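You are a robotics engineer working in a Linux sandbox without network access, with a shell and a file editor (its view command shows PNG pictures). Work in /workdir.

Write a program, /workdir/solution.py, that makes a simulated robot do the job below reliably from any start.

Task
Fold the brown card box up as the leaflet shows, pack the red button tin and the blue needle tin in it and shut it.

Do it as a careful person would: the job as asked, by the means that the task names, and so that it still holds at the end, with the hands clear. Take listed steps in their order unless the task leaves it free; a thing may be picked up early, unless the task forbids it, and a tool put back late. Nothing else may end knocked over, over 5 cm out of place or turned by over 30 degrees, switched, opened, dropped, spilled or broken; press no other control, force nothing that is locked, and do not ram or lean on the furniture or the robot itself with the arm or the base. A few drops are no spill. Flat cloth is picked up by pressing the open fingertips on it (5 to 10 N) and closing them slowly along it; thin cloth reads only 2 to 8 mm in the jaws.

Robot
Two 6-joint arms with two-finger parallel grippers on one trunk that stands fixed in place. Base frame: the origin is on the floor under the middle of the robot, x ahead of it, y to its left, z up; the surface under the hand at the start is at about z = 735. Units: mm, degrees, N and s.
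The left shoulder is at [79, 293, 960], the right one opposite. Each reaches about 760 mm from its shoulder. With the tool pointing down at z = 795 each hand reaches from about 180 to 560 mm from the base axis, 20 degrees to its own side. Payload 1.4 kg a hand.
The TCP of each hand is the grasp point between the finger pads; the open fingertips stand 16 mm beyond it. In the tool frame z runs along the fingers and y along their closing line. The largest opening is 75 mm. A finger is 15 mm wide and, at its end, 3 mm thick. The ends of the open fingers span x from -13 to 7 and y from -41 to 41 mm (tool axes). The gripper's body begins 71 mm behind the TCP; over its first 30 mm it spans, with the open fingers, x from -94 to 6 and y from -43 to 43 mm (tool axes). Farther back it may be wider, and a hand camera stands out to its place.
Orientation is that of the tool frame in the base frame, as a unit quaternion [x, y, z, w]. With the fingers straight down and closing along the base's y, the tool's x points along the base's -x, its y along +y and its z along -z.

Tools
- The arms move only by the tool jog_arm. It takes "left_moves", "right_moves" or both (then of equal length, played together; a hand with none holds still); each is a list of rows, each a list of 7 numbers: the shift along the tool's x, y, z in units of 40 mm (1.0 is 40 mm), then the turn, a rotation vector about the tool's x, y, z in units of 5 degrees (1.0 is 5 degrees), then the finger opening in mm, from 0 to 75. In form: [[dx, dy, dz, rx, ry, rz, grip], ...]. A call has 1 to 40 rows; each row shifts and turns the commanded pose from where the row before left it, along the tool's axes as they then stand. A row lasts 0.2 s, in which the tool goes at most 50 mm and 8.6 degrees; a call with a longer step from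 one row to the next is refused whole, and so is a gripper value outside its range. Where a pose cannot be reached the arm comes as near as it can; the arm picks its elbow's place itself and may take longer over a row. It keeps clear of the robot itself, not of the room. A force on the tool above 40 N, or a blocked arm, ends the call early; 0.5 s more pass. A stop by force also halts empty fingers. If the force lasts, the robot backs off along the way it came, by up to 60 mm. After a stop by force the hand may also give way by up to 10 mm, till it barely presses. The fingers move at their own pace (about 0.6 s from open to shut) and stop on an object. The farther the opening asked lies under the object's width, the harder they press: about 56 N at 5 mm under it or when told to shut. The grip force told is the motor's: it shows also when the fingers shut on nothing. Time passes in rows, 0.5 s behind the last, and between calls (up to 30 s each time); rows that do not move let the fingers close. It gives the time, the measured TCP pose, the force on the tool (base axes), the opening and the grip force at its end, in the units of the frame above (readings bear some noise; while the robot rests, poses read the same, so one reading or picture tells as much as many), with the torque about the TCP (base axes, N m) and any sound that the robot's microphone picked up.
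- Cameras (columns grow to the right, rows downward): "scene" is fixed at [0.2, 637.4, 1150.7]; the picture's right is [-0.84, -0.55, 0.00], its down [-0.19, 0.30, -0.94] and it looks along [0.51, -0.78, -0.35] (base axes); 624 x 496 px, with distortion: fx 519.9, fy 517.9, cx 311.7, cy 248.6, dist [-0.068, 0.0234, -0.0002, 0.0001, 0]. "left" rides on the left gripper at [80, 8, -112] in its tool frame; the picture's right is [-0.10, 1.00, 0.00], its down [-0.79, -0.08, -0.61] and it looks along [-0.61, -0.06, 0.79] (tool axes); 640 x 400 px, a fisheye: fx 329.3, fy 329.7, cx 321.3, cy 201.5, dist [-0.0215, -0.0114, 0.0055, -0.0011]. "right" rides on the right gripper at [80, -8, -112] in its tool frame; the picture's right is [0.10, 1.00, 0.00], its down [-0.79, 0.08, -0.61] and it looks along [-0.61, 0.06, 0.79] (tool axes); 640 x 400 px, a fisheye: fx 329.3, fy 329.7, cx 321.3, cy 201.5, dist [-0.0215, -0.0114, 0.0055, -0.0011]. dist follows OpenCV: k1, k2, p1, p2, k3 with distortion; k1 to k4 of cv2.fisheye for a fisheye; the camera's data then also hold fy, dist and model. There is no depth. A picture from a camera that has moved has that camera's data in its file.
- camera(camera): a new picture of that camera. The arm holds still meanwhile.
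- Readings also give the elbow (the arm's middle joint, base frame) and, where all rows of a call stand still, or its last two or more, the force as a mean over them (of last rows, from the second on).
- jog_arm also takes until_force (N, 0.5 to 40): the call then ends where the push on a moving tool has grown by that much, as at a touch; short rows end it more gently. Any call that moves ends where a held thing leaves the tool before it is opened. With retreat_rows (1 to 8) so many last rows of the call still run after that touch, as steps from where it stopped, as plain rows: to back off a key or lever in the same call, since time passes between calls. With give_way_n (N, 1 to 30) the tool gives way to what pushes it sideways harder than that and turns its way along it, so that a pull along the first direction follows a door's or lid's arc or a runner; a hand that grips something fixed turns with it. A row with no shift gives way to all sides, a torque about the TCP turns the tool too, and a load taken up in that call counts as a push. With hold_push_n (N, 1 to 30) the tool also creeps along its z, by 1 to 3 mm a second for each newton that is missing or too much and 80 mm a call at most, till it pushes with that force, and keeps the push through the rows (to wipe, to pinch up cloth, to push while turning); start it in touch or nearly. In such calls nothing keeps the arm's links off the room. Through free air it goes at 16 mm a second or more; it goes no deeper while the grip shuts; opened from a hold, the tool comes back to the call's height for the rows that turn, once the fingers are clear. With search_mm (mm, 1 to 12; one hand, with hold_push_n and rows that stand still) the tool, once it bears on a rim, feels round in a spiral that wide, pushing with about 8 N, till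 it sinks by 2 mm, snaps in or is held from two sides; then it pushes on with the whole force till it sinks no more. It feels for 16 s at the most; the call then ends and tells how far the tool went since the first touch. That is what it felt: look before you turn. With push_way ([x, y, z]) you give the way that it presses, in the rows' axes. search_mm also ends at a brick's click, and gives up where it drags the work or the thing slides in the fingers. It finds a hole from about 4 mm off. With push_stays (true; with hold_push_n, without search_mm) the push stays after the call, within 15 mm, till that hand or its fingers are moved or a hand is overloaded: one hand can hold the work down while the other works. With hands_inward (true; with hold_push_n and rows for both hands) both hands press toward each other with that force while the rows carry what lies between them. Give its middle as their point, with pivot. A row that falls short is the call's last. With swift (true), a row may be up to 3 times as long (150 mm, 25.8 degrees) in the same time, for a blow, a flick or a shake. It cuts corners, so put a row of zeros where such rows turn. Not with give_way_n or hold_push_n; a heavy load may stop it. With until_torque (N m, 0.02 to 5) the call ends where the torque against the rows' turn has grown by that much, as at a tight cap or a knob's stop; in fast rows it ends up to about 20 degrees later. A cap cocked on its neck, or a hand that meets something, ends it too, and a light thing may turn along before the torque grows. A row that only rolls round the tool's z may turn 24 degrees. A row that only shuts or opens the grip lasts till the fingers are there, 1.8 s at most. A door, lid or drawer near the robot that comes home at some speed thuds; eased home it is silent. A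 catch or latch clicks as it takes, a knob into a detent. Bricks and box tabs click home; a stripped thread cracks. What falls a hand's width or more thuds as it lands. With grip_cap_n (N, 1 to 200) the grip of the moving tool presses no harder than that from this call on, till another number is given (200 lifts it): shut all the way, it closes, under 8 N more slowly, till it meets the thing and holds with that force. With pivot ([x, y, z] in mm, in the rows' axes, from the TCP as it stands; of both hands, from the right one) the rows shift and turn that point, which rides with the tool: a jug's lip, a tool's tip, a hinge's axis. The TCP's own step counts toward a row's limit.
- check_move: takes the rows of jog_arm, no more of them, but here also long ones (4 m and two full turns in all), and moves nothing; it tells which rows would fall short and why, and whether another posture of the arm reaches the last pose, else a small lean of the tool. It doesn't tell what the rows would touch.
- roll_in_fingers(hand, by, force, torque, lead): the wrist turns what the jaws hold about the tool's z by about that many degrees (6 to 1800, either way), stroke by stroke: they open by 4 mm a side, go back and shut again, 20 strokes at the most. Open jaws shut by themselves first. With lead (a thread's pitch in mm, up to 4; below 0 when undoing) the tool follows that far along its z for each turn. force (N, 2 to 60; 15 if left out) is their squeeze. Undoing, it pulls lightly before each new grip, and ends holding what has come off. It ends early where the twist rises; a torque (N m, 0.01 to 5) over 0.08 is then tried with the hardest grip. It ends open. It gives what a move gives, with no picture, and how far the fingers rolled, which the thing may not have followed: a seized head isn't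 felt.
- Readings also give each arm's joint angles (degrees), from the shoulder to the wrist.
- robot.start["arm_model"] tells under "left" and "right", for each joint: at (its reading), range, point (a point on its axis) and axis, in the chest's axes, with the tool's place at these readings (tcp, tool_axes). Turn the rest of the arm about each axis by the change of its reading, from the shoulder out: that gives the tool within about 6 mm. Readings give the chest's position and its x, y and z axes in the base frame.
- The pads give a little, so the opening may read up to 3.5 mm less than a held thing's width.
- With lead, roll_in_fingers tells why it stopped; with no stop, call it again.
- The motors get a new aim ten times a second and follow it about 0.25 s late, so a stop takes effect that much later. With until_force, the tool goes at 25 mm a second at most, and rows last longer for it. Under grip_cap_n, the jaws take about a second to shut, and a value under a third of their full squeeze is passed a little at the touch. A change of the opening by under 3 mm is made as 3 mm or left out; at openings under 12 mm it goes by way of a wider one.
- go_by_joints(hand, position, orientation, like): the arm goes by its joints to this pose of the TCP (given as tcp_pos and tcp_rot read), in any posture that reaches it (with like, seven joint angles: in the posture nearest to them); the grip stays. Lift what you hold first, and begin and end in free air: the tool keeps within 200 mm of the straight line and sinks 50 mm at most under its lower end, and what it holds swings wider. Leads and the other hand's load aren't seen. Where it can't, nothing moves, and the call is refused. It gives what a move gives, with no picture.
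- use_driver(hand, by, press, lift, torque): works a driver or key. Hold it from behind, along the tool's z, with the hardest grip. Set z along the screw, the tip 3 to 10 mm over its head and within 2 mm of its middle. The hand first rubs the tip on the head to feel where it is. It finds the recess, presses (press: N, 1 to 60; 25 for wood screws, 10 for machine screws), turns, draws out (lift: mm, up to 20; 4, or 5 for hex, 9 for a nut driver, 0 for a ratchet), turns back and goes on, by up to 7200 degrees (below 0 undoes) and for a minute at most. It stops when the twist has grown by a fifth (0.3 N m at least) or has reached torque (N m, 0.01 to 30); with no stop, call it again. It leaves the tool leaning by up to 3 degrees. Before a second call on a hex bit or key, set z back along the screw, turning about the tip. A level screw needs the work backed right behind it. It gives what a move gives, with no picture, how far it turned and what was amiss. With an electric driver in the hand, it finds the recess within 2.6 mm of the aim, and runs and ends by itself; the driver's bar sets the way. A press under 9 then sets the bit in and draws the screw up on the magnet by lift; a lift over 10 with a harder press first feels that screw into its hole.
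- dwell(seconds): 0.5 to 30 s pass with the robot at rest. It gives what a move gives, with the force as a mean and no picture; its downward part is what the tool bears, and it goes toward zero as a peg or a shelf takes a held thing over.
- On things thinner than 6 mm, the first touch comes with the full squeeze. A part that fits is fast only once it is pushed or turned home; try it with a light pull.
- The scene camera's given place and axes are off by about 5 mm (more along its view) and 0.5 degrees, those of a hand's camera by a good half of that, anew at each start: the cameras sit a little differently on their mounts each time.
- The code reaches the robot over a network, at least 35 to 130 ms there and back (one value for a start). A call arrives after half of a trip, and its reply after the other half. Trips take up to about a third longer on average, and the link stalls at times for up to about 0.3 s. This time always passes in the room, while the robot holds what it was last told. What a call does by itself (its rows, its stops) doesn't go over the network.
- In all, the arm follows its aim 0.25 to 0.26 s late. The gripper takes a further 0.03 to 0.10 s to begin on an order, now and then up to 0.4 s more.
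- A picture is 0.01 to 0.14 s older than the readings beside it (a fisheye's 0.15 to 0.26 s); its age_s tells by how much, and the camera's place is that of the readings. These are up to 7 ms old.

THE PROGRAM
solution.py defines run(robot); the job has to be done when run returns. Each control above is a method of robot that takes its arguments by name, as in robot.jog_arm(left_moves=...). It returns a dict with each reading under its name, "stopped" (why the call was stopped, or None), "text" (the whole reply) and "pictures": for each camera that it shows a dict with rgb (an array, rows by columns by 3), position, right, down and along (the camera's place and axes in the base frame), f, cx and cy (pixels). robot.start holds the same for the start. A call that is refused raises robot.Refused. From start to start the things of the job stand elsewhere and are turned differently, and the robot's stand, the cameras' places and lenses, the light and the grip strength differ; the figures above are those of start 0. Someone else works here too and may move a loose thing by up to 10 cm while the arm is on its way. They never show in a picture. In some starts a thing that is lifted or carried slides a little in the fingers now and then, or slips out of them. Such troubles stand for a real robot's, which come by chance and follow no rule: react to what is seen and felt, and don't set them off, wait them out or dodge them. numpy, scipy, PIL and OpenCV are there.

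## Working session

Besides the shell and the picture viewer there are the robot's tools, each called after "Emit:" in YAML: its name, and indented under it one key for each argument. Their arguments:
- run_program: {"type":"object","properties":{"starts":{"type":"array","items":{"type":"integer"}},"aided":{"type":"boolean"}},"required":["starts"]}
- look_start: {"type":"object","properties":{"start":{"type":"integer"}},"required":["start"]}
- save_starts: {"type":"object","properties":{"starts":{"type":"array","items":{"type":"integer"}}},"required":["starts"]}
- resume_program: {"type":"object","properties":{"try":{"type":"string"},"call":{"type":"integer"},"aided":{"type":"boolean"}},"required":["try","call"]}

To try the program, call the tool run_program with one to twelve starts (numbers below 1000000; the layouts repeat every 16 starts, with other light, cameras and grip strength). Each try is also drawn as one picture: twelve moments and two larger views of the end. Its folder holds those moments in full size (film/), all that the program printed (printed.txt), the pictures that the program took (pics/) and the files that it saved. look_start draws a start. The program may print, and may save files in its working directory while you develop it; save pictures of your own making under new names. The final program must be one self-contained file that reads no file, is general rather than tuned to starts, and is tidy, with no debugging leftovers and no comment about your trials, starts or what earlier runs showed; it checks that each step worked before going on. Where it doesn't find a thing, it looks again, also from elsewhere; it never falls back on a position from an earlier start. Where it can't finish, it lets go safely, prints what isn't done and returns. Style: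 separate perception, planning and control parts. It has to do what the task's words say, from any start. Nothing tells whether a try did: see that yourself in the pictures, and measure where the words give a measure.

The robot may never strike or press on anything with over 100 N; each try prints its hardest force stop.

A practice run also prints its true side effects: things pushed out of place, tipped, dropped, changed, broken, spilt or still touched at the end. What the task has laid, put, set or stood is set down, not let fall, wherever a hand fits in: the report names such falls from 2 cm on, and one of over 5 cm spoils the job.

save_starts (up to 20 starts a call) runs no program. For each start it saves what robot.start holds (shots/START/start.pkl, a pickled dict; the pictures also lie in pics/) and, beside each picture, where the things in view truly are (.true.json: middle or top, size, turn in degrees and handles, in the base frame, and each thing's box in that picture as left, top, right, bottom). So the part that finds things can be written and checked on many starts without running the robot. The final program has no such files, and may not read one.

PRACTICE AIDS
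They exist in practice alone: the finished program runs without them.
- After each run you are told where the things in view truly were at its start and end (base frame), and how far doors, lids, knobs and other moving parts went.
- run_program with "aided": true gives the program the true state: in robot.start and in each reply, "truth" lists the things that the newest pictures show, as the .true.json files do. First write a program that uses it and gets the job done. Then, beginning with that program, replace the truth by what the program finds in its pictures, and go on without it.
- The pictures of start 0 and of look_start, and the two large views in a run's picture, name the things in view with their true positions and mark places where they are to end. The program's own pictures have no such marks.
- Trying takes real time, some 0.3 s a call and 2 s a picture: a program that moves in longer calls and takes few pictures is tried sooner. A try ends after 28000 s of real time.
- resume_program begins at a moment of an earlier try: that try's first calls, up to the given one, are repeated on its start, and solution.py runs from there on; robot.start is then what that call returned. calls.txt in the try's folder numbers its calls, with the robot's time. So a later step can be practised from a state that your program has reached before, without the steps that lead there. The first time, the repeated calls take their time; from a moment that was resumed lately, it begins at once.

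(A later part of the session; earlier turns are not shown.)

```bash
cd /workdir/dev; cat a_geom.py b_box.py e_plan.py
```

```text
from itertools import product

import cv2
import numpy as np
from scipy.optimize import least_squares
from scipy.spatial.transform import Rotation

# ---------------------------------------------------------------------------
# Geometry: poses are 4 x 4 matrices, lengths are mm, angles are degrees.
# ---------------------------------------------------------------------------

HANDS = ("left", "right")
SIGN = {"left": 1, "right": -1}
OTHER = {"left": "right", "right": "left"}
EX, EY, EZ = np.eye(3)


def vec(*values):
    return np.array(values, float)


def unit(v):
    v = np.asarray(v, float)
    return v / np.maximum(np.linalg.norm(v, axis=-1, keepdims=True), 1e-9)


def sin(angle):
    return np.sin(np.radians(angle))


def cos(angle):
    return np.cos(np.radians(angle))


def atan2(y, x):
    return np.degrees(np.arctan2(y, x))


def wrap(angle, period=360.0):
    return (angle + period / 2) % period - period / 2


def turn(rotvec):
    return cv2.Rodrigues(np.radians(np.asarray(rotvec, float)))[0]


def turn_of(matrix):
    return np.degrees(Rotation.from_matrix(matrix[:3, :3]).as_rotvec())


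def pose(place=(0, 0, 0), axes=None):
    result = np.eye(4)
    result[:3, 3] = place
    if axes is not None:
        result[:3, :3] = axes
    return result


def inverse(frame):
    return pose(-frame[:3, :3].T @ frame[:3, 3], frame[:3, :3].T)


def apply(frame, points):
    return np.asarray(points, float) @ frame[:3, :3].T + frame[:3, 3]


def about(point, rotvec):
    """The motion that turns about a line through the point."""
    axes = turn(rotvec)
    return pose(point - axes @ point, axes)


def gap(a, b):
    """Shift and turn that lead from pose a to pose b, in the outer axes."""
    return b[:3, 3] - a[:3, 3], turn_of(b[:3, :3] @ a[:3, :3].T)


def blend(a, b, share):
    shift, rotvec = gap(a, b)
    return pose(a[:3, 3] + share * shift, turn(share * rotvec) @ a[:3, :3])


# ---------------------------------------------------------------------------
# Model of the arms
# ---------------------------------------------------------------------------

ARM_ROOT = {hand: vec(60, 300 * SIGN[hand], 960) for hand in HANDS}
SHOULDER_OUT, UPPER_ARM, FOREARM, FOREARM_BEND, WRIST_LINK = 20.0, 264.0, 252.24, 13.76, 74.0
WRIST_TO_TCP = vec(44, 0, 166.3)
JOINT_LOW = vec(-148, -88, 2, -88, 2, -118)
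JOINT_HIGH = vec(173, 118, 175, 88, 178, 118)
JOINT_STIFFNESS = np.radians(1000 * vec(380, 450, 450, 14, 13, 13))  # N mm a degree


def arm_chain(hand, q):
    """Tool pose, and a point on and the direction of each joint's axis."""
    s = SIGN[hand]
    out = vec(cos(q[0]), -s * sin(q[0]), 0)
    across = vec(-out[1], out[0], 0)

    def ray(elevation):
        return cos(elevation) * out + sin(elevation) * EZ

    shoulder = ARM_ROOT[hand] + SHOULDER_OUT * out
    elbow = shoulder + UPPER_ARM * ray(90 - q[1])
    knuckle = elbow + FOREARM * ray(90 - q[1] - q[2] + FOREARM_BEND)
    pitch = 90 - q[1] - q[2] - q[3]
    link, normal = ray(pitch), ray(pitch + 90)
    wrist = knuckle + WRIST_LINK * link
    axes = np.column_stack([-normal, across, link])
    axes = axes @ turn(-s * (q[4] - 90) * EX) @ turn(-s * q[5] * EZ)
    points = np.array([ARM_ROOT[hand], shoulder, elbow, knuckle, wrist, wrist])
    directions = np.array([-s * EZ, across, across, across, s * normal, -s * axes[:, 2]])
    return pose(wrist + axes @ WRIST_TO_TCP, axes), points, directions


def tool_pose(hand, q):
    return arm_chain(hand, q)[0]


def joints_for(hand, tool):
    """Elbow-up joint angles for a tool pose; the elbow's is negative beyond reach."""
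    s = SIGN[hand]
    axes = tool[:3, :3]
    wrist = tool[:3, 3] - axes @ WRIST_TO_TCP - ARM_ROOT[hand]
    heading = atan2(wrist[1], wrist[0])
    out = vec(cos(heading), sin(heading), 0)
    across = vec(-out[1], out[0], 0)
    pitch = wrap(atan2(axes[2, 2], axes[:, 2] @ out) + 60) - 60
    link = cos(pitch) * out + sin(pitch) * EZ
    normal = -sin(pitch) * out + cos(pitch) * EZ
    reach = wrist - WRIST_LINK * link - SHOULDER_OUT * out
    span = np.linalg.norm(reach)
    cosine = (span**2 - UPPER_ARM**2 - FOREARM**2) / (2 * UPPER_ARM * FOREARM)
    bend = np.degrees(np.arccos(np.clip(cosine, -1, 1)))
    lift = atan2(reach[2], reach @ out) + atan2(FOREARM * sin(bend), UPPER_ARM + FOREARM * cos(bend))
    sway = -np.degrees(np.arcsin(np.clip(axes[:, 2] @ across, -1, 1)))
    rest = (np.column_stack([-normal, across, link]) @ turn(sway * EX)).T @ axes
    q = vec(-s * heading, 90 - lift, bend + FOREARM_BEND, lift - bend - FOREARM_BEND - pitch,
            90 - s * sway, -s * atan2(rest[1, 0], rest[0, 0]))
    if cosine > 1:
        q[2] = UPPER_ARM + FOREARM - span
    return q


def joint_margin(hand, tool):
    """Degrees left to the nearest joint limit or to the stretched elbow."""
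    q = joints_for(hand, tool)
    return min((q - JOINT_LOW).min(), (JOINT_HIGH - q).min(), (q[2] - FOREARM_BEND - 10) / 2)


def joint_strain(hand, tool, point, force):
    """How far the joints must be ordered beyond their place to exert a force at a point."""
    _, points, directions = arm_chain(hand, joints_for(hand, tool))
    return np.cross(directions, point - points) @ force / JOINT_STIFFNESS


# ---------------------------------------------------------------------------
# Model of the box. Its frame lies in the middle of the floor panel, with x
# toward the lid, y toward the left side and z up.
# ---------------------------------------------------------------------------

CARD = 3.0
HALF = 76.5
WALL = 49.0
EAR_X = 73.2
LID_X = HALF + WALL
FLAP_X = 268.5
WING_Y = 71.4
TOP_X, INNER_X = -125.7, -132.7


class Panel:
    """A flat piece of the blank; its first edge is the crease to its parent."""

    def __init__(self, parent, outline):
        self.parent = parent
        self.outline = np.array(outline, float)
        a, b = self.outline[:2]
        self.pivot = np.append((a + b) / 2, 0)
        self.outward = np.append(unit([b[1] - a[1], a[0] - b[0]]), 0)
        if self.outward[:2] @ (self.outline.mean(0) - a) < 0:
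            self.outward *= -1
        self.axis = np.cross(self.outward, EZ)


def make_panels():
    def both_halves(half):
        return [(half[0][0], -half[0][1])] + half + [(x, -y) for x, y in half[:0:-1]]

    panels = {
        "floor": Panel(None, both_halves([(-HALF, HALF), (HALF, HALF)])),
        "front": Panel("floor", both_halves([(-HALF, 76.0), (TOP_X, 76.0)])),
        "top": Panel("front", both_halves([(TOP_X, 73.5), (INNER_X, 73.5)])),
        "inner": Panel("top", both_halves([(INNER_X, 73.5), (-177.8, 70.5), (-177.8, 59), (-180.7, 56.5),
                                           (-180.7, 25), (-177.8, 22.5)])),
        "back": Panel("floor", both_halves([(HALF, 76.0), (LID_X, 76.0)])),
        "lid": Panel("back", both_halves([(LID_X, WING_Y), (FLAP_X, WING_Y)])),
        "flap": Panel("lid", both_halves([(FLAP_X, 67), (306, 55)])),
    }
    for hand, s in SIGN.items():
        outlines = {
            "side": ("floor", [(-EAR_X, HALF), (EAR_X, HALF), (EAR_X, 125.5), (-EAR_X, 125.5)]),
            "front ear": (hand + " side", [(-EAR_X, 79.3), (-EAR_X, 123.5), (-112, 123.5), (-132, 113.4),
                                           (-132, 79.3)]),
            "back ear": (hand + " side", [(EAR_X, 79.3), (EAR_X, 123.5), (109, 123.5), (127.5, 113.6),
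                                          (127.5, 79.3)]),
            "wing": ("lid", [(131, WING_Y), (259.5, WING_Y), (243.5, 112.4), (175, 112.4), (155, 101.8), (141, 91),
                             (133, 80)]),
        }
        for name, (parent, outline) in outlines.items():
            panels[f"{hand} {name}"] = Panel(parent, [(x, s * y) for x, y in outline])
    return panels


PANELS = make_panels()


def panel_frames(folds):
    """For each panel, the motion from its flat place to its folded place."""
    frames = {"floor": np.eye(4)}
    for name, panel in PANELS.items():
        if panel.parent:
            frames[name] = frames[panel.parent] @ about(panel.pivot, folds.get(name, 0.0) * panel.axis)
    return frames


# ---------------------------------------------------------------------------
# Perception
# ---------------------------------------------------------------------------


class View:
    """A picture with its lens, and the camera's pose as the robot reads it."""

    def __init__(self, picture):
        self.rgb = np.asarray(picture["rgb"])
        self.fisheye = picture.get("model") == "fisheye"
        self.dist = np.append(picture.get("dist", []), np.zeros(5))[:5]
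        self.focal = vec(picture["f"], picture.get("fy", picture["f"]))
        self.centre = vec(picture["cx"], picture["cy"])
        axes = np.column_stack([picture["right"], picture["down"], picture["along"]])
        self.read_pose = pose(picture["position"], Rotation.from_matrix(axes).as_matrix())

    def project(self, camera, points):
        """Pixels of points, for a camera pose given in the points' frame."""
        p = (np.asarray(points, float) - camera[:3, 3]) @ camera[:3, :3]
        k = self.dist
        radius = np.maximum(np.hypot(p[..., 0], p[..., 1]), 1e-9)
        angle = np.minimum(np.arctan2(radius, p[..., 2]), 1.5)
        if self.fisheye:
            a2 = angle * angle
            size = angle * (1 + a2 * (k[0] + a2 * (k[1] + a2 * (k[2] + a2 * k[3]))))
        else:
            a2 = np.tan(angle) ** 2
            size = np.tan(angle) * (1 + a2 * (k[0] + a2 * (k[1] + a2 * k[4])))
            size = np.where(angle > 0.9, 9.0, size)
        return self.centre + self.focal * p[..., :2] * (size / radius)[..., None]


# ---------------------------------------------------------------------------
# Planning: paths of the fingertips, in the box's frame unless said otherwise
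# ---------------------------------------------------------------------------

CREASE_MOMENT = 1.25  # N mm for each mm of a crease
TIP_Z = 16.0
FINGER_BALLS = 6
STAND_FRONT, STAND_TOP = 150.0, 890.0  # the plate that carries the arms


class Step:
    """A true tool pose with the jaws' opening and the force to exert at a point of the tool."""

    def __init__(self, tool, grip, force=(0, 0, 0), point=(0, 0, TIP_Z)):
        self.tool, self.grip, self.force, self.point = tool, grip, vec(*force), vec(*point)

    @property
    def tip(self):
        return apply(self.tool, self.point)

    def within(self, frame):
        return Step(frame @ self.tool, self.grip, frame[:3, :3] @ self.force, self.point)

    def but(self, shift=(0, 0, 0), grip=None, force=(0, 0, 0)):
        return Step(pose(shift) @ self.tool, self.grip if grip is None else grip, force, self.point)

    def above(self, height):
        return self.but(max(0, height - self.tip[2]) * EZ)


def aim(heading, tilt, roll=0.0):
    """Tool axes for fingers that lean from straight down toward a heading."""
    return turn(heading * EZ) @ turn(-tilt * EY) @ np.diag([-1.0, 1, -1]) @ turn(roll * EZ)


def bearing(direction):
    return atan2(direction[1], direction[0])


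def between(table, key):
    """Interpolates the rows of a table by their first column."""
    keys, *columns = np.transpose(table)
    return [np.interp(key, keys, column) for column in columns]


def choose(options, score, enough):
    """The first option that scores enough, else the best one."""
    tried = []
    for option in options:
        tried.append((score(option), option))
        if tried[-1][0] >= enough:
            break
    return max(tried, key=lambda entry: entry[0])[1]


def arm_balls(hand, step):
    """Rows of centre and radius of balls that cover fingers, gripper, camera and forearm (base frame)."""
    balls = vec(*[(x, s * (step.grip / 2 + y), z, r) for x, y, z, r in ((0, 1, 8, 8), (-8, 4, -15, 16), (-18, 8, -45, 26))
                  for s in (1, -1)],
                *[(x, y, -84, 25) for x in (-77, -44, -11) for y in (-26, 26)],
                (-44, 0, -125, 36), (-44, 0, -166, 38), (20, 0, -122, 10), (50, 0, -120, 12),
                (87, 9 * SIGN[hand], -119, 20))
    balls[:, :3] = apply(step.tool, balls[:, :3])
    _, points, directions = arm_chain(hand, joints_for(hand, step.tool))
    links = np.vstack([np.linspace(points[2], points[3], 6), points[4] + 55 * SIGN[hand] * directions[4]])
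    return np.vstack([balls, np.column_stack([links, np.full(len(links), 44)])])


def room_between(a, b):
    return (np.linalg.norm(a[:, None, :3] - b[:, :3], axis=2) - a[:, None, 3] - b[:, 3]).min()


def room_to_furniture(balls, table_height):
    stand = np.hypot(np.maximum(balls[:, 0] - STAND_FRONT, 0), np.maximum(balls[:, 2] - STAND_TOP, 0))
    return min((stand - balls[:, 3]).min(), (balls[:, 2] - balls[:, 3])[FINGER_BALLS:].min() - table_height)


def room_to_card(balls, box, folds):
    """Distance of the balls from the panels that stand off the table."""
    room = np.inf
    for name, frame in panel_frames(folds).items():
        if frame[2, 2] < 0.95:
            outline = PANELS[name].outline
            local = apply(inverse(box @ frame), balls[:, :3])
            nearest = np.clip(local, (*outline.min(0), 0), (*outline.max(0), 0))
            room = min(room, (np.linalg.norm(local - nearest, axis=1) - balls[:, 3]).min())
    return room


def finger_points(opening, finger):
    """Points on the four long edges of a finger (of both if finger is 0), in tool axes."""
    back = np.arange(0, 70, 1.5)
    thick, wide = np.interp(back, (0, 14, 78), (2.2, 5.3, 32)), np.interp(back, (0, 16, 78), (-5, -13, -62))
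    return np.concatenate([np.column_stack([x + 0 * back, s * (opening / 2 + y + 0 * back), TIP_Z - back])
                           for s in ((finger,) if finger else (1, -1)) for x in (7, wide) for y in (0, thick)])


def tip_at(place, axes, opening=0.0, finger=0, force=(0, 0, 0)):
    """The step that has the lower corner of a fingertip at a place."""
    point = vec(7 if axes[2, 0] <= 0.05 else -5, finger * opening / 2, TIP_Z)
    return Step(pose(place - axes @ point, axes), opening, force, point)


class Hinge:
    """Where a panel's crease lies and how the panel stands, for given folds."""

    def __init__(self, name, folds, angle=None):
        panel = self.panel = PANELS[name]
        self.frame = panel_frames(folds if angle is None else {**folds, name: angle})[name]
        self.pivot = apply(self.frame, panel.pivot)
        self.axis, self.outward, self.inward = (self.frame[:3, :3] @ v for v in (panel.axis, panel.outward, EZ))
        self.width = np.linalg.norm(panel.outline[0] - panel.outline[1])
        self.moment = CREASE_MOMENT * self.width
        self.length = ((PANELS["inner" if name in ("front", "top") else name].outline - panel.pivot[:2]) @ panel.outward[:2]).max()

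    def spot(self, along, radius):
        return self.pivot + along * self.axis + radius * self.outward


def edge_axes(name, way, tilt, lean):
    """Jaws across a flat panel's crease; the fingers tilt one way along it and lean in over the rim."""
    axis = PANELS[name].axis
    return turn(-lean * axis) @ aim(bearing(way * axis), tilt)


def hook_step(hinge, along, radius, axes, bite, lift, opening=75):
    """One open finger's tip digs into the panel's cut edge and carries it by friction."""
    finger = np.sign(axes[:, 1] @ hinge.panel.outward)
    force = lift * hinge.inward - bite * hinge.outward
    return tip_at(hinge.spot(along, radius - 0.45 * bite) - hinge.inward, axes, opening, finger, force)


def hook_legs(name, along, radius, axes, bite, top):
    """Legs (speed, steps) that land beside a flat panel, bite its edge and bend it off the table."""
    def at(angle, bite, lift, out=0):
        return hook_step(Hinge(name, {}, angle), along, radius + out, axes, bite, lift)

    lift = Hinge(name, {}).moment / radius
    sink = pose(-EZ)
    arc = [0, 3, 6, 9, 12, 16, *range(20, top + 1, 5)]
    return [(120, [at(0, 0, 0, 3).but(13 * EZ)]),
            (30, [at(0, 0, 0, 3).within(sink), at(0, 0, -5, 3).within(sink)]),
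            (60, [at(0, bite, -5).within(sink)]),
            (100, [at(angle, np.interp(angle, (30, 60), (bite, 5)), lift * min(1, angle / 8)) for angle in arc]),
            (60, [at(top, 0, 0), at(top, 0, 0, 15)])]


def push_step(hinge, along, radius, depth, axes, load=1.0, bite=0.0, opening=0.0, finger=0):
    """A finger bears on a panel's rim or outer face, with its tip so deep beyond the rim."""
    points = apply(tip_at(np.zeros(3), axes, opening, finger).tool, finger_points(opening, finger))
    swing = np.arange(0, 140, 2.0)[:, None]
    tips = -depth * (cos(swing) * hinge.outward + sin(swing) * hinge.inward)
    placed = points + tips[:, None]
    free = np.argmin(((placed @ hinge.outward < 0) & (placed @ hinge.inward > 0)).any(1))
    place = hinge.spot(along, radius) - CARD / 2 * hinge.inward + tips[free]
    lever = radius if swing[free] > 25 else radius - depth
    return tip_at(place, axes, opening, finger, load * hinge.moment / lever * hinge.inward - bite * hinge.outward)


def crease_legs(name, along, radius, axes, start, top):
    """Legs that get under a panel that stands off the table, bend it over and let it come back."""
    def at(angle, load):
        depth = np.interp(angle, (45, 70), (min(10, radius * sin(start) - 1), 10))
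        bite = load * np.interp(angle, (20, 60), (6, 0))
        return push_step(Hinge(name, {}, angle), along, radius, depth, axes, load, bite)

    return [(120, [at(start, 0).but(8 * PANELS[name].outward)]),
            (70, [at(start, 0)] + [at(angle, 1.3) for angle in np.linspace(start, top, 14)]),
            SET_PAUSE,
            (70, [at(*pair) for pair in zip(np.linspace(top - 10, top / 2 - 8, 5), (0.7, 0.4, 0.2, 0, 0))])]


def touch_step(hinge, along, radius, axes, load, opening=0.0, finger=0):
    """A finger bears on a panel's outer face, with its tip over the given spot."""
    points = apply(tip_at(np.zeros(3), axes, opening, finger).tool, finger_points(opening, finger))
    over = (np.abs(points @ hinge.axis + along) < hinge.width / 2) & (points @ hinge.outward + radius < hinge.length)
    place = hinge.spot(along, radius) - (CARD / 2 + (points[over] @ hinge.inward).max()) * hinge.inward
    return tip_at(place, axes, opening, finger, load * hinge.moment / radius * hinge.inward)


SET_PAUSE = (0, 5.0)  # a leg of so many seconds in which a crease takes its set

# The ear's angle, the fingers' lean forward and inward, and the heading of their broad back. The
# tip has to bear low and far from the crease, or the side wall gives way instead of the ear.
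EAR_POSTURES = {"front": [(0, 5, 38, 90), (45, 22, 28, 90), (90, 28, 12, 90), (140, 30, 2, 90)],
                "back": [(0, 20, 30, 0), (55, 8, 32, 0), (90, 10, 12, 10), (140, 10, 6, 40)]}


def ear_legs(hand, end, start, top):
    name, s = f"{hand} {end} ear", SIGN[hand]

    def at(angle, load):
        hinge = Hinge(name, {hand + " side": 90}, angle)
        forward, inward, heading = between(EAR_POSTURES[end], angle)
        height = np.interp(angle * (load == 1), (70, 140), (15, 7))
        axes = turn((-s * inward, -forward, 0)) @ aim(-s * heading, 0)
        return touch_step(hinge, (height - 25) * hinge.axis[2], hinge.length - 13, axes, load)

    return [(120, [at(start - 22, 0)]),
            (70, [at(start, 0)] + [at(angle, 1) for angle in np.linspace(start, top, 14)]),
            SET_PAUSE,
            (70, [at(*pair) for pair in zip(np.linspace(top - 10, top / 2 - 12, 5), (0.5, 0.2, 0, 0, 0))])]


def roll_over_legs(along, way, tilt, start):
    """Legs that raise the front wall and roll its inner half over, with one finger left behind the wall."""
    rim = Hinge("front", {}).length

    def raising(angle, load):
        depth = np.interp(angle, (30, 85), (min(10, rim * sin(start) - 1), 20))
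        return push_step(Hinge("front", {}, angle), along, rim, depth, edge_axes("front", way, tilt, 30), load)

    def rolling(angle):
        top = min(0.85 * angle, 92)
        hinge = Hinge("inner", {"front": 92, "top": top}, angle - top)
        axes = edge_axes("front", way, tilt, np.interp(angle, (0, 70), (30, 0)))
        radius = np.interp(angle, (70, 120), (30, 36))
        opening = touch_step(hinge, along, radius, axes, 1).tip[0] + HALF + np.interp(angle, (0, 60, 140), (0, 14, 6))
        return touch_step(hinge, along, radius, axes, 0.9, max(0, opening), np.sign(axes[0, 1]))

    return [(120, [raising(start, 0).but(-8 * EX)]),
            (80, [raising(start, 0)] + [raising(angle, 1) for angle in np.linspace(start, 92, 9)]),
            (50, [rolling(angle) for angle in range(20, 141, 10)])]


def steps_of(legs):
    return [step for speed, steps in legs if speed for step in steps]


def holding_steps(hand, box, spots):
    """Ways to hold the card down with the shut fingers."""
    root = apply(inverse(box), ARM_ROOT[hand])
    for tilt, swing, roll in product((25, 35), (10, 45, -25, 75, -55), (0, 40, -40, 80, -80)):
        for spot in spots:
            place = vec(*spot, 0)
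            yield tip_at(place, aim(bearing(place - root) - SIGN[hand] * swing, tilt, SIGN[hand] * roll))


def pinch_step(hinge, along, radius, way, tilt, opening):
    """The jaws stand across an upright wall."""
    axes = aim(bearing(way * hinge.axis), tilt)
    return tip_at(hinge.spot(along, radius), axes, opening)
```

```bash
cd /workdir/dev; cat f_ctl.py g_job.py
```

```text
# ---------------------------------------------------------------------------
# Control
# ---------------------------------------------------------------------------

ROW_TIME = 0.2


class Trouble(Exception):
    """A step of the job did not go as planned."""


class Arms:
    """Moves both hands along paths of steps in the base frame."""

    def __init__(self, robot):
        self.robot = robot
        self.reading = robot.start
        self.models = {hand: ArmModel(hand) for hand in HANDS}
        self.ordered = {hand: self.read(hand) for hand in HANDS}
        self.sag = {hand: np.zeros(3) for hand in HANDS}
        self.step = {hand: Step(self.read(hand), 75) for hand in HANDS}

    def read(self, hand):
        axes = Rotation.from_quat(self.reading[hand + "_tcp_rot"]).as_matrix()
        return pose(self.reading[hand + "_tcp_pos"], axes)

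    def tool(self, hand):
        return self.models[hand].true_pose(self.read(hand))

    def opening(self, hand):
        return self.reading[hand + "_gripper_width"]

    def force(self, hand):
        return vec(*self.reading[hand + "_force"])

    def order_for(self, hand, step):
        strain = joint_strain(hand, step.tool, apply(step.tool, step.point), step.force)
        return pose(self.sag[hand]) @ self.models[hand].read_pose(step.tool, strain)

    def learn_sag(self, hand):
        """Notes how far a hand in free air has come to rest from where it was ordered."""
        self.sag[hand] += 0.3 * (np.clip(gap(self.read(hand), self.ordered[hand])[0], -12, 12) - self.sag[hand])

    def ease(self, hand, steps, table_height):
        """How well the arm can take these steps: its least room in mm, a degree of a joint counting 3."""
        return min(min(3 * joint_margin(hand, self.order_for(hand, step)), 3 * joint_margin(hand, step.tool) + 6,
                       room_to_furniture(arm_balls(hand, step), table_height)) for step in steps)

    def follow(self, paths, speed=150.0, **options):
        """Plays a list of steps for each hand, side by side."""
        orders = {hand: [(self.ordered[hand], self.step[hand].grip)] for hand in paths}
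        for k in range(max(len(path) for path in paths.values())):
            legs = {}
            for hand, path in paths.items():
                step = self.step[hand] = path[min(k, len(path) - 1)]
                legs[hand] = (*orders[hand][-1], self.order_for(hand, step), step.grip)
            sizes = [np.linalg.norm(gap(a, b), axis=1) / (speed * ROW_TIME, 8) for a, _, b, _ in legs.values()]
            count = max(1, int(np.ceil(np.max(sizes))))
            for hand, (a, grip, b, new_grip) in legs.items():
                orders[hand] += [(blend(a, b, t), grip + t * (new_grip - grip)) for t in np.arange(1, count + 1) / count]
        for first in range(1, len(orders[hand]), 40):
            self.send({hand: orders[hand][first:first + 40] for hand in paths}, options)

    def send(self, orders, options):
        moves = {}
        for hand, path in orders.items():
            rows = moves[hand + "_moves"] = []
            for target, grip in path:
                step = inverse(self.ordered[hand]) @ target
                rows.append([float(v) for v in (*step[:3, 3] / 40, *turn_of(step) / 5, np.clip(grip, 0, 75))])
                self.ordered[hand] = target
        self.reading = self.robot.jog_arm(**moves, **options)
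        if self.reading["stopped"] or "out of reach" in self.reading["text"]:
            for hand in orders:
                self.ordered[hand], self.step[hand] = self.read(hand), Step(self.tool(hand), self.step[hand].grip)
            raise Trouble(f"a move fell short ({self.reading['stopped'] or 'out of reach'})")

    def wait(self, seconds):
        self.reading = self.robot.dwell(seconds=seconds)

    def view(self, camera):
        """A new picture, with the parts that the grippers hide marked."""
        view = View(self.robot.camera(camera=camera)["pictures"][camera])
        view.name = camera
        view.pose = view.read_pose
        if camera in HANDS:
            view.read_tool = self.read(camera)
            view.pose = self.tool(camera) @ self.models[camera].mount
        solids = [apply(inverse(view.pose) @ self.tool(hand), solid)
                  for hand in HANDS for solid in hand_solids(self.opening(hand))]
        view.clear = clear_mask(view, solids)
        return view


def survey_poses(hand, box):
    s = SIGN[hand]
    toward = box[:3, 3] - ARM_ROOT[hand]
    heading = atan2(toward[1], toward[0])
    poses = []
    for swing, tilt, roll, distance, x in ((0, 25, 0, 330, 30), (50, 35, 0, 270, 30), (0, 40, -70, 250, 0),
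                                           (-45, 40, -30, 250, -30), (0, 25, 60, 260, 0)):
        axes = aim(heading + s * swing, tilt, s * roll)
        eye = apply(box, (x, 0, 0)) - distance * axes @ unit((-0.4, 0, 0.9))
        poses.append(pose(eye - axes @ CAMERA_MOUNT[hand][:3, 3], axes))
    return [p for p in poses if joint_margin(hand, p) > 2 and p[2, 3] > box[2, 3] + 60]


def survey(arms, box):
    sightings, tips, tints = [], {}, {}
    for hand in HANDS:
        views = []
        for tool in survey_poses(hand, box):
            arms.follow({hand: [Step(tool, 75)] * 2, OTHER[hand]: [PARKED[OTHER[hand]]]}, 220)
            view = arms.view(hand)
            read = inverse(box) @ view.read_tool
            pixels = view.project(read @ CAMERA_MOUNT[hand], np.mgrid[-70:71:10, -70:71:10, 0:1].reshape(3, -1).T)
            view.card_tint = np.median(tint(sample(view.rgb, pixels[sample(view.clear, pixels) > 0.9])), 0)
            x, information, (search,) = fit_edges([view], lambda p: ([read @ nudge(p) @ CAMERA_MOUNT[hand]], {}),
                                                  [8, 8, 8, 4, 4, 4], [14, 8, 4, 2, 1])
            views.append(view)
            if (search.sure > 0.4).mean() > 0.7:
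                sightings.append((hand, view.read_tool, read @ nudge(x), information))
        tips[hand] = views[0], find_fingertips(hand, views)
        tints[hand] = np.median([v.card_tint for v in views], 0)
    arms.models, box = calibrate(sightings, tips, box)
    print(len(sightings), "sightings")
    return box, tints


PARKED = {hand: Step(pose((330, 300 * SIGN[hand], 930), aim(0, 15)), 75) for hand in HANDS}


HOLD_FORCE = 20.0
ROOM = 22.0  # mm that a plan should leave round the arms
EDGE_POSTURES = [(way, tilt) for tilt in (15, 25, 35, 45) for way in (1, -1)]


class Bench:
    """Both hands at work on the box. Each hand has its own idea of the box's pose, from its own camera."""

    def __init__(self, arms, box, tints):
        self.arms, self.tints = arms, tints
        self.box = box
        self.frames = {hand: box for hand in HANDS}
        self.folds = {name: 0.0 for name in PANELS}
        self.hold = {}

    def now(self, hand):
        return self.arms.step[hand].within(inverse(self.frames[hand]))

    def move(self, paths, speed, **options):
        self.arms.follow({hand: [step.within(self.frames[hand]) for step in path] for hand, path in paths.items()},
                         speed, **options)

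    def ease(self, hand, steps):
        """The least room (mm) that these steps leave to the arm's limits, the furniture and the box's walls."""
        placed = [step.within(self.box) for step in steps]
        bulk = np.vstack([arm_balls(hand, step)[FINGER_BALLS:] for step in placed])
        return min(self.arms.ease(hand, placed, self.box[2, 3]), room_to_card(bulk, self.box, self.folds) + 12)

    def balls(self, hand, steps):
        return np.vstack([arm_balls(hand, step.within(self.box)) for step in steps])

    def travel(self, targets, height=85.0):
        """Takes hands up, across by their joints with room between them, and down to their targets."""
        ends = {hand: [step.above(height).within(self.frames[hand]) for step in (self.now(hand), target)]
                for hand, target in targets.items()}

        def crossing(hand, aside):
            if hand not in ends:
                return [self.arms.step[hand]] * 9
            first, last = (joints_for(hand, step.tool) for step in ends[hand])
            shares = np.linspace(0, 1, 9)
            swing = aside * np.minimum(1, 4 * np.minimum(shares, 1 - shares))
            if aside:
                shares = np.clip(1.34 * shares - 0.17, 0, 1)
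            return [Step(tool_pose(hand, first + t * (last - first) - np.eye(6)[0] * out), ends[hand][t > 0].grip)
                    .above(self.box[2, 3] + height - 10) for t, out in zip(shares.tolist(), swing)]

        def room(paths):
            return min(room_between(arm_balls("left", a), arm_balls("right", b))
                       for a, b in zip(paths["left"][1:-1], paths["right"][1:-1]))

        paths = choose(({hand: crossing(hand, aside) for hand in HANDS} for aside in (0, 10, 20, 30)), room, ROOM)
        self.move({hand: [self.now(hand).but(), self.now(hand).above(height)] for hand in targets}, 130)
        for hand in targets:
            self.hold.pop(hand, None)
            self.arms.learn_sag(hand)
        self.arms.follow({hand: paths[hand][1:] for hand in targets}, 220)
        self.move({hand: [target] for hand, target in targets.items()}, 130)
        for hand in targets:
            self.arms.learn_sag(hand)

    def plan_hold(self, hand, spots, busy, bends):
        """Where a hand can hold the card down, clear of the other hand's steps and of the panels they bend."""
        others = self.balls(OTHER[hand], busy[::2])

        def room(step):
            balls = self.balls(hand, [step, step.but(15 * EZ)])
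            return min(self.ease(hand, [step.but(force=-HOLD_FORCE * EZ), step.above(85)]),
                       room_between(balls, others) - 12,
                       *(room_to_card(balls, self.box, {**self.folds, **change}) + 18 for change in ({}, bends)))

        held = [step for step in [self.hold.get(hand)] if step and any(np.allclose(step.tip[:2], s) for s in spots)]
        return choose([*held, *holding_steps(hand, self.box, spots)], room, ROOM)

    def work(self, hand, legs, spots, bends):
        """One hand runs through some legs while the other holds the card down on one of the spots."""
        other = OTHER[hand]
        hold = self.plan_hold(other, spots, steps_of(legs), bends)
        start = legs[0][1][0]
        if hold is self.hold.get(other):
            self.travel({hand: start})
        else:
            self.travel({hand: start, other: hold.but(15 * EZ)})
            self.locate(other)
            self.move({other: [hold, hold.but(force=-HOLD_FORCE * EZ)]}, 40)
            self.hold[other] = hold
        self.locate(hand)
        self.play(hand, legs[1:])

    def play(self, hand, legs, **options):
        for speed, steps in legs:
            if speed:
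                holds = {other: [hold.but(force=(*(-0.8 * step.force[:2]), -HOLD_FORCE)) for step in steps]
                         for other, hold in self.hold.items()}
                self.move({hand: steps, **holds}, speed, **options)
            else:
                self.arms.wait(steps)

    def park(self, *hands):
        self.travel({hand: PARKED[hand].within(inverse(self.frames[hand])) for hand in hands})

    def slide(self, goal, walls):
        """Draws the box over the table to a new pose, by one of its upright walls."""
        motions = [blend(np.eye(4), inverse(self.box) @ goal, share) for share in np.linspace(0, 1, 7)]

        def legs_for(hand, wall, way, tilt):
            pinch = pinch_step(Hinge(wall, self.folds), 0, 26, way, tilt, 36)
            drawn = [pinch.but(4 * EZ, grip=0).within(motion) for motion in motions]
            return [(120, [pinch.above(70)]), (80, [pinch] + [pinch.but(grip=0)] * 6), (70, drawn),
                    (60, [pinch.but(grip=0).within(motions[-1])] + [pinch.within(motions[-1])] * 3)]

        options = [(hand, wall, *posture) for posture in EDGE_POSTURES for wall in walls for hand in HANDS
                   if OTHER[hand] not in wall]
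        hand, *how = choose(options, lambda option: self.ease(option[0], steps_of(legs_for(*option))), ROOM)
        legs = legs_for(hand, *how)
        other = OTHER[hand]
        self.travel({hand: legs[0][1][0], other: PARKED[other].within(inverse(self.frames[other]))})
        self.locate(hand)
        self.play(hand, legs[1:], grip_cap_n=15)
        self.box = self.box @ motions[-1]
        self.frames = {name: frame @ motions[-1] for name, frame in self.frames.items()}
        self.move({hand: [self.now(hand).above(85)]}, 100)
        self.locate(hand)

    def locate(self, hand):
        """Corrects a hand's idea of the box's pose by a picture from its camera."""
        view = self.arms.view(hand)
        view.card_tint = self.tints[hand]

        def scene_for(p):
            frame = self.frames[hand] @ table_pose(*p[:4])
            return [inverse(frame) @ self.arms.tool(hand) @ pose(axes=turn(p[4:])) @ self.arms.models[hand].mount], self.folds

        p, _, (search,) = fit_edges([view], scene_for, [15, 15, 3, 8, 0.4, 0.4, 0.4], [20, 14, 8, 4, 2, 1])
        self.box = self.frames[hand] = self.frames[hand] @ table_pose(*p[:4])
        return p, search
```

```bash
cd /workdir/dev; cat h_dev.py exp.py dry.py fake.py all.py
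```

```text
import pickle, time, os, sys, contextlib, traceback
class Tap:
    """dev wrapper: counts calls, logs pictures with truth"""
    def __init__(s,r,n0=0): s.r=r; s.start=r.start; s.Refused=r.Refused; s.n=n0; s.log=[]; s.last=r.start; s.truth=r.start.get('truth'); s.folds={}; s.note()
    def note(s):
        if s.truth: s.folds.update(truth_state(s.truth)[1])
    def __getattr__(s,name):
        def f(**kw):
            s.n+=1
            o=getattr(s.r,name)(**kw); s.truth=o.get('truth',s.truth); s.note()
            if name=='camera':
                c=kw['camera']; s.log.append(dict(n=s.n,cam=c,pic=o['pictures'][c],truth=o.get('truth'),folds=dict(s.folds),read={k:v for k,v in s.last.items() if k not in('pictures','truth','text')},state=state() if J else None))
            elif 'clock' in o:
                s.last=o
                if J: STATES[s.n]=state()
                extra=[l for l in o['text'].split('\n') if l and not l.startswith(('clock','left_','right_','chest','left joints allow','right joints allow')) and 'stops so far' not in l and 'as much as was asked' not in l]
                if extra: print('   !!',s.n,extra)
            return o
        return f
J=None;STATES={}
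def state():
    A=J.arms
    return dict(n=robot.n,B=J.box,BH=dict(J.frames),tints=J.tints,err={h:A.models[h].errors for h in HANDS},ordered=dict(A.ordered),sag={h:A.sag[h].copy() for h in HANDS},step={h:vars(A.step[h]) for h in HANDS},folds=dict(J.folds),hold={h:vars(s) for h,s in J.hold.items()})
def mark(name): pickle.dump(state(),open(name+'.pkl','wb')); print('MARK',name,robot.n,'t=%.0f'%robot.last['clock'])
def say(*hands):
    A=J.arms;out=''
    for h in hands:
        s=A.step[h];p=apply(inverse(J.frames[h])@A.tool(h),s.point)
        out+=f"{h[0]} {p} e{p-J.now(h).tip} F{np.round(A.force(h)@J.box[:3,:3]).astype(int)} "+(f'w{A.opening(h)}/{A.reading[h+"_finger_force"]}N ' if abs(A.opening(h)-s.grip)>1 else '')
    print(robot.n,' '.join(out.split()),brief(robot.truth))
class DevBench(Bench):
    split=99
    def move(s,paths,speed,**o):
        try: Bench.move(s,paths,speed,**o)
        finally: s.folds.update(robot.folds)
    def play(s,hand,legs,**o):
        for sp,st in legs:
            for part in ([st[k:k+s.split] for k in range(0,len(st),s.split)] if sp else [st]):
                Bench.play(s,hand,[(sp,part)],**o)
                if sp: say(hand)
    def plan_hold(s,hand,spots,busy,bends):
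        h=Bench.plan_hold(s,hand,spots,busy,bends)
        print(f'  plan {OTHER[hand]} ease {s.ease(OTHER[hand],busy):.0f}; hold {h.tip[:2]} z{h.tool[:3,2]} ease {s.ease(hand,[h]):.0f} apart {room_between(s.balls(hand,[h]),s.balls(OTHER[hand],busy)):.0f} card {room_to_card(s.balls(hand,[h]),s.box,{**s.folds,**bends}):.0f}');return h
    def locate(s,hand):
        if DRY: return
        p,S=Bench.locate(s,hand);print('   locate',robot.n,hand,p[:4],f'n={(S.sure>.4).sum()}/{len(S.sure)}')
def restore(A,name):
    d,n=name.split('/');st=pickle.load(open('/workdir/runs/'+d+'/states.pkl','rb'))[int(n)] if n.isdigit() else pickle.load(open('/workdir/runs/'+name+'.pkl','rb'))
    robot.n=st['n'];A.models={h:ArmModel(h,st['err'][h]) for h in HANDS};A.ordered=st['ordered'];A.sag=st.get('sag',A.sag)
    J=DevBench(A,st['B'],st['tints']);J.frames=st.get('BH',J.frames);J.folds.update(st.get('folds',{}));J.folds.update(robot.folds)
    J.hold={h:Step(**s) for h,s in st.get('hold',{}).items()}
    A.step={h:Step(**st['step'][h]) if 'step' in st else Step(A.models[h].true_pose(A.ordered[h]),75) for h in HANDS}
    return J
def run(r):
    global J,robot
    with open('out.txt','w') as fh, contextlib.redirect_stdout(fh):
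        try:
            robot=Tap(r); A=Arms(robot)
            if RESUME: J=restore(A,RESUME)
            else: J=DevBench(A,*survey(A,true_box(r.start['truth']))); mark('cal')
            main()
        except Exception: print(traceback.format_exc(-2)); say(*HANDS)
    pickle.dump(robot.log,open('log.pkl','wb'));pickle.dump(STATES,open('states.pkl','wb'))
RESUME=None;DRY=False
def posture(h,f): 
    o=choose(EDGE_POSTURES,lambda o:J.ease(h,steps_of(f(*o))),ROOM);print('  posture',o);return o
def hook(h,name,along,L,bite,top,spots):
    f=lambda way,tilt:hook_legs(name,along,L,edge_axes(name,way,tilt,10),bite,top)
    for k in range(3):
        J.work(h,f(*posture(h,f)),spots,{name:top}); J.arms.view(h)
        if DRY: J.folds[name]=9
        if J.folds[name]>4.5: return
    assert 0
def front(h):
    al=40*SIGN[h];spots=[(40,.6*al),(50,0)]
    hook(h,'front',al,104.2,6,50,spots); mark('hooked')
    roll(h)
def roll(h):
    al=40*SIGN[h];spots=[(40,.6*al),(50,0)]
    f=lambda way,tilt:roll_over_legs(al,way,tilt,J.folds['front']+.53*J.folds['top']);way,tilt=posture(h,f)
    J.split=2
    J.work(h,f(way,tilt),spots,{'front':90})
    p=tip_at(vec(-73,al,18),edge_axes('front',way,tilt,0),0);J.split=99
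    J.play(h,[(30,[p]*8)],grip_cap_n=25)
    J.play(h,[(30,[p.but(grip=30)]*3),(80,[p.but(grip=30).above(85)])]); J.arms.view(h); J.arms.view('scene')
    mark('front')
def crease(h,name,al,L,top,spots):
    hook(h,name,al,L,12,60,spots)
    f=lambda way,tilt:crease_legs(name,al,L,edge_axes(name,way,tilt,32),J.folds[name],top)
    J.work(h,f(*posture(h,f)),spots,{name:top}); J.arms.view(h)
    if DRY: J.folds[name]=90
def ears(top=130):
    for h in HANDS:
        s=SIGN[h]
        J.work(h,ear_legs(h,'front',-45,top),[(45,-30*s),(100,-30*s)],{}); J.arms.view(h)
        J.work(h,ear_legs(h,'back',-45,top),[(-35,-30*s)],{}); J.arms.view(h)
def seat(h):
    p=tip_at(vec(-72,0,50),edge_axes('front',1,15,0))
    J.travel({h:p.but(10*EZ)});J.play(h,[(30,[p,p.but(force=-22*EZ)]),SET_PAUSE,(30,[p.but(10*EZ)])])
def wings(top=160):
    for h in HANDS:
        n=h+' wing';al=(190-PANELS[n].pivot[0])*PANELS[n].axis[0]
        crease(h,n,al,41,top,[(190,-25*SIGN[h]),(190,-10*SIGN[h])])
# runs solution.py against a perfect fake robot to catch errors and print plan margins
import os,pickle,sys
os.makedirs('/tmp/dry',exist_ok=True);os.chdir('/tmp/dry')
exec(compile(open('/workdir/solution.py').read(),'solution.py','exec'));DRY=True
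class Fake:
    Refused=KeyError;t=0
    start=pickle.load(open('/workdir/shots/1/start.pkl','rb'))
    def reply(s):
        o=dict(s.start,clock=s.t,stopped=None,text='',truth=[])
        for h in HANDS:
            T=J.arms.ordered[h];o[h+'_tcp_pos']=T[:3,3];o[h+'_tcp_rot']=Rotation.from_matrix(T[:3,:3]).as_quat();o[h+'_gripper_width']=J.arms.step[h].grip
        return o
    def jog_arm(s,**k): s.t+=.5+.2*len(k.get('left_moves') or k['right_moves']);return s.reply()
    def dwell(s,seconds): s.t+=seconds;return s.reply()
    def camera(s,camera): return s.start
_send=Arms.send
def send(s,orders,o):
    for h,p in orders.items():
        m=min(p,key=lambda e:joint_margin(h,e[0]))[0]
        if joint_margin(h,m)<1: print('  MARGIN',robot.n,h,joints_for(h,m))
    _send(s,orders,o)
Arms.send=send;say=lambda *h:None
run(Fake());print(open('out.txt').read())
exec(open('/workdir/dev/all.py').read())
class R: start=pickle.load(open('/workdir/shots/1/start.pkl','rb'))
A=Arms(R)
def bench(x,y,yaw): return Bench(A,table_pose(x,y,736.5,yaw),None)
for _f in ['a_geom','b_box','c_see','d_cal','rig0','dbg','e_plan','f_ctl','g_job']: exec(compile(open(f'/workdir/dev/{_f}.py').read(),_f,'exec'))
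```

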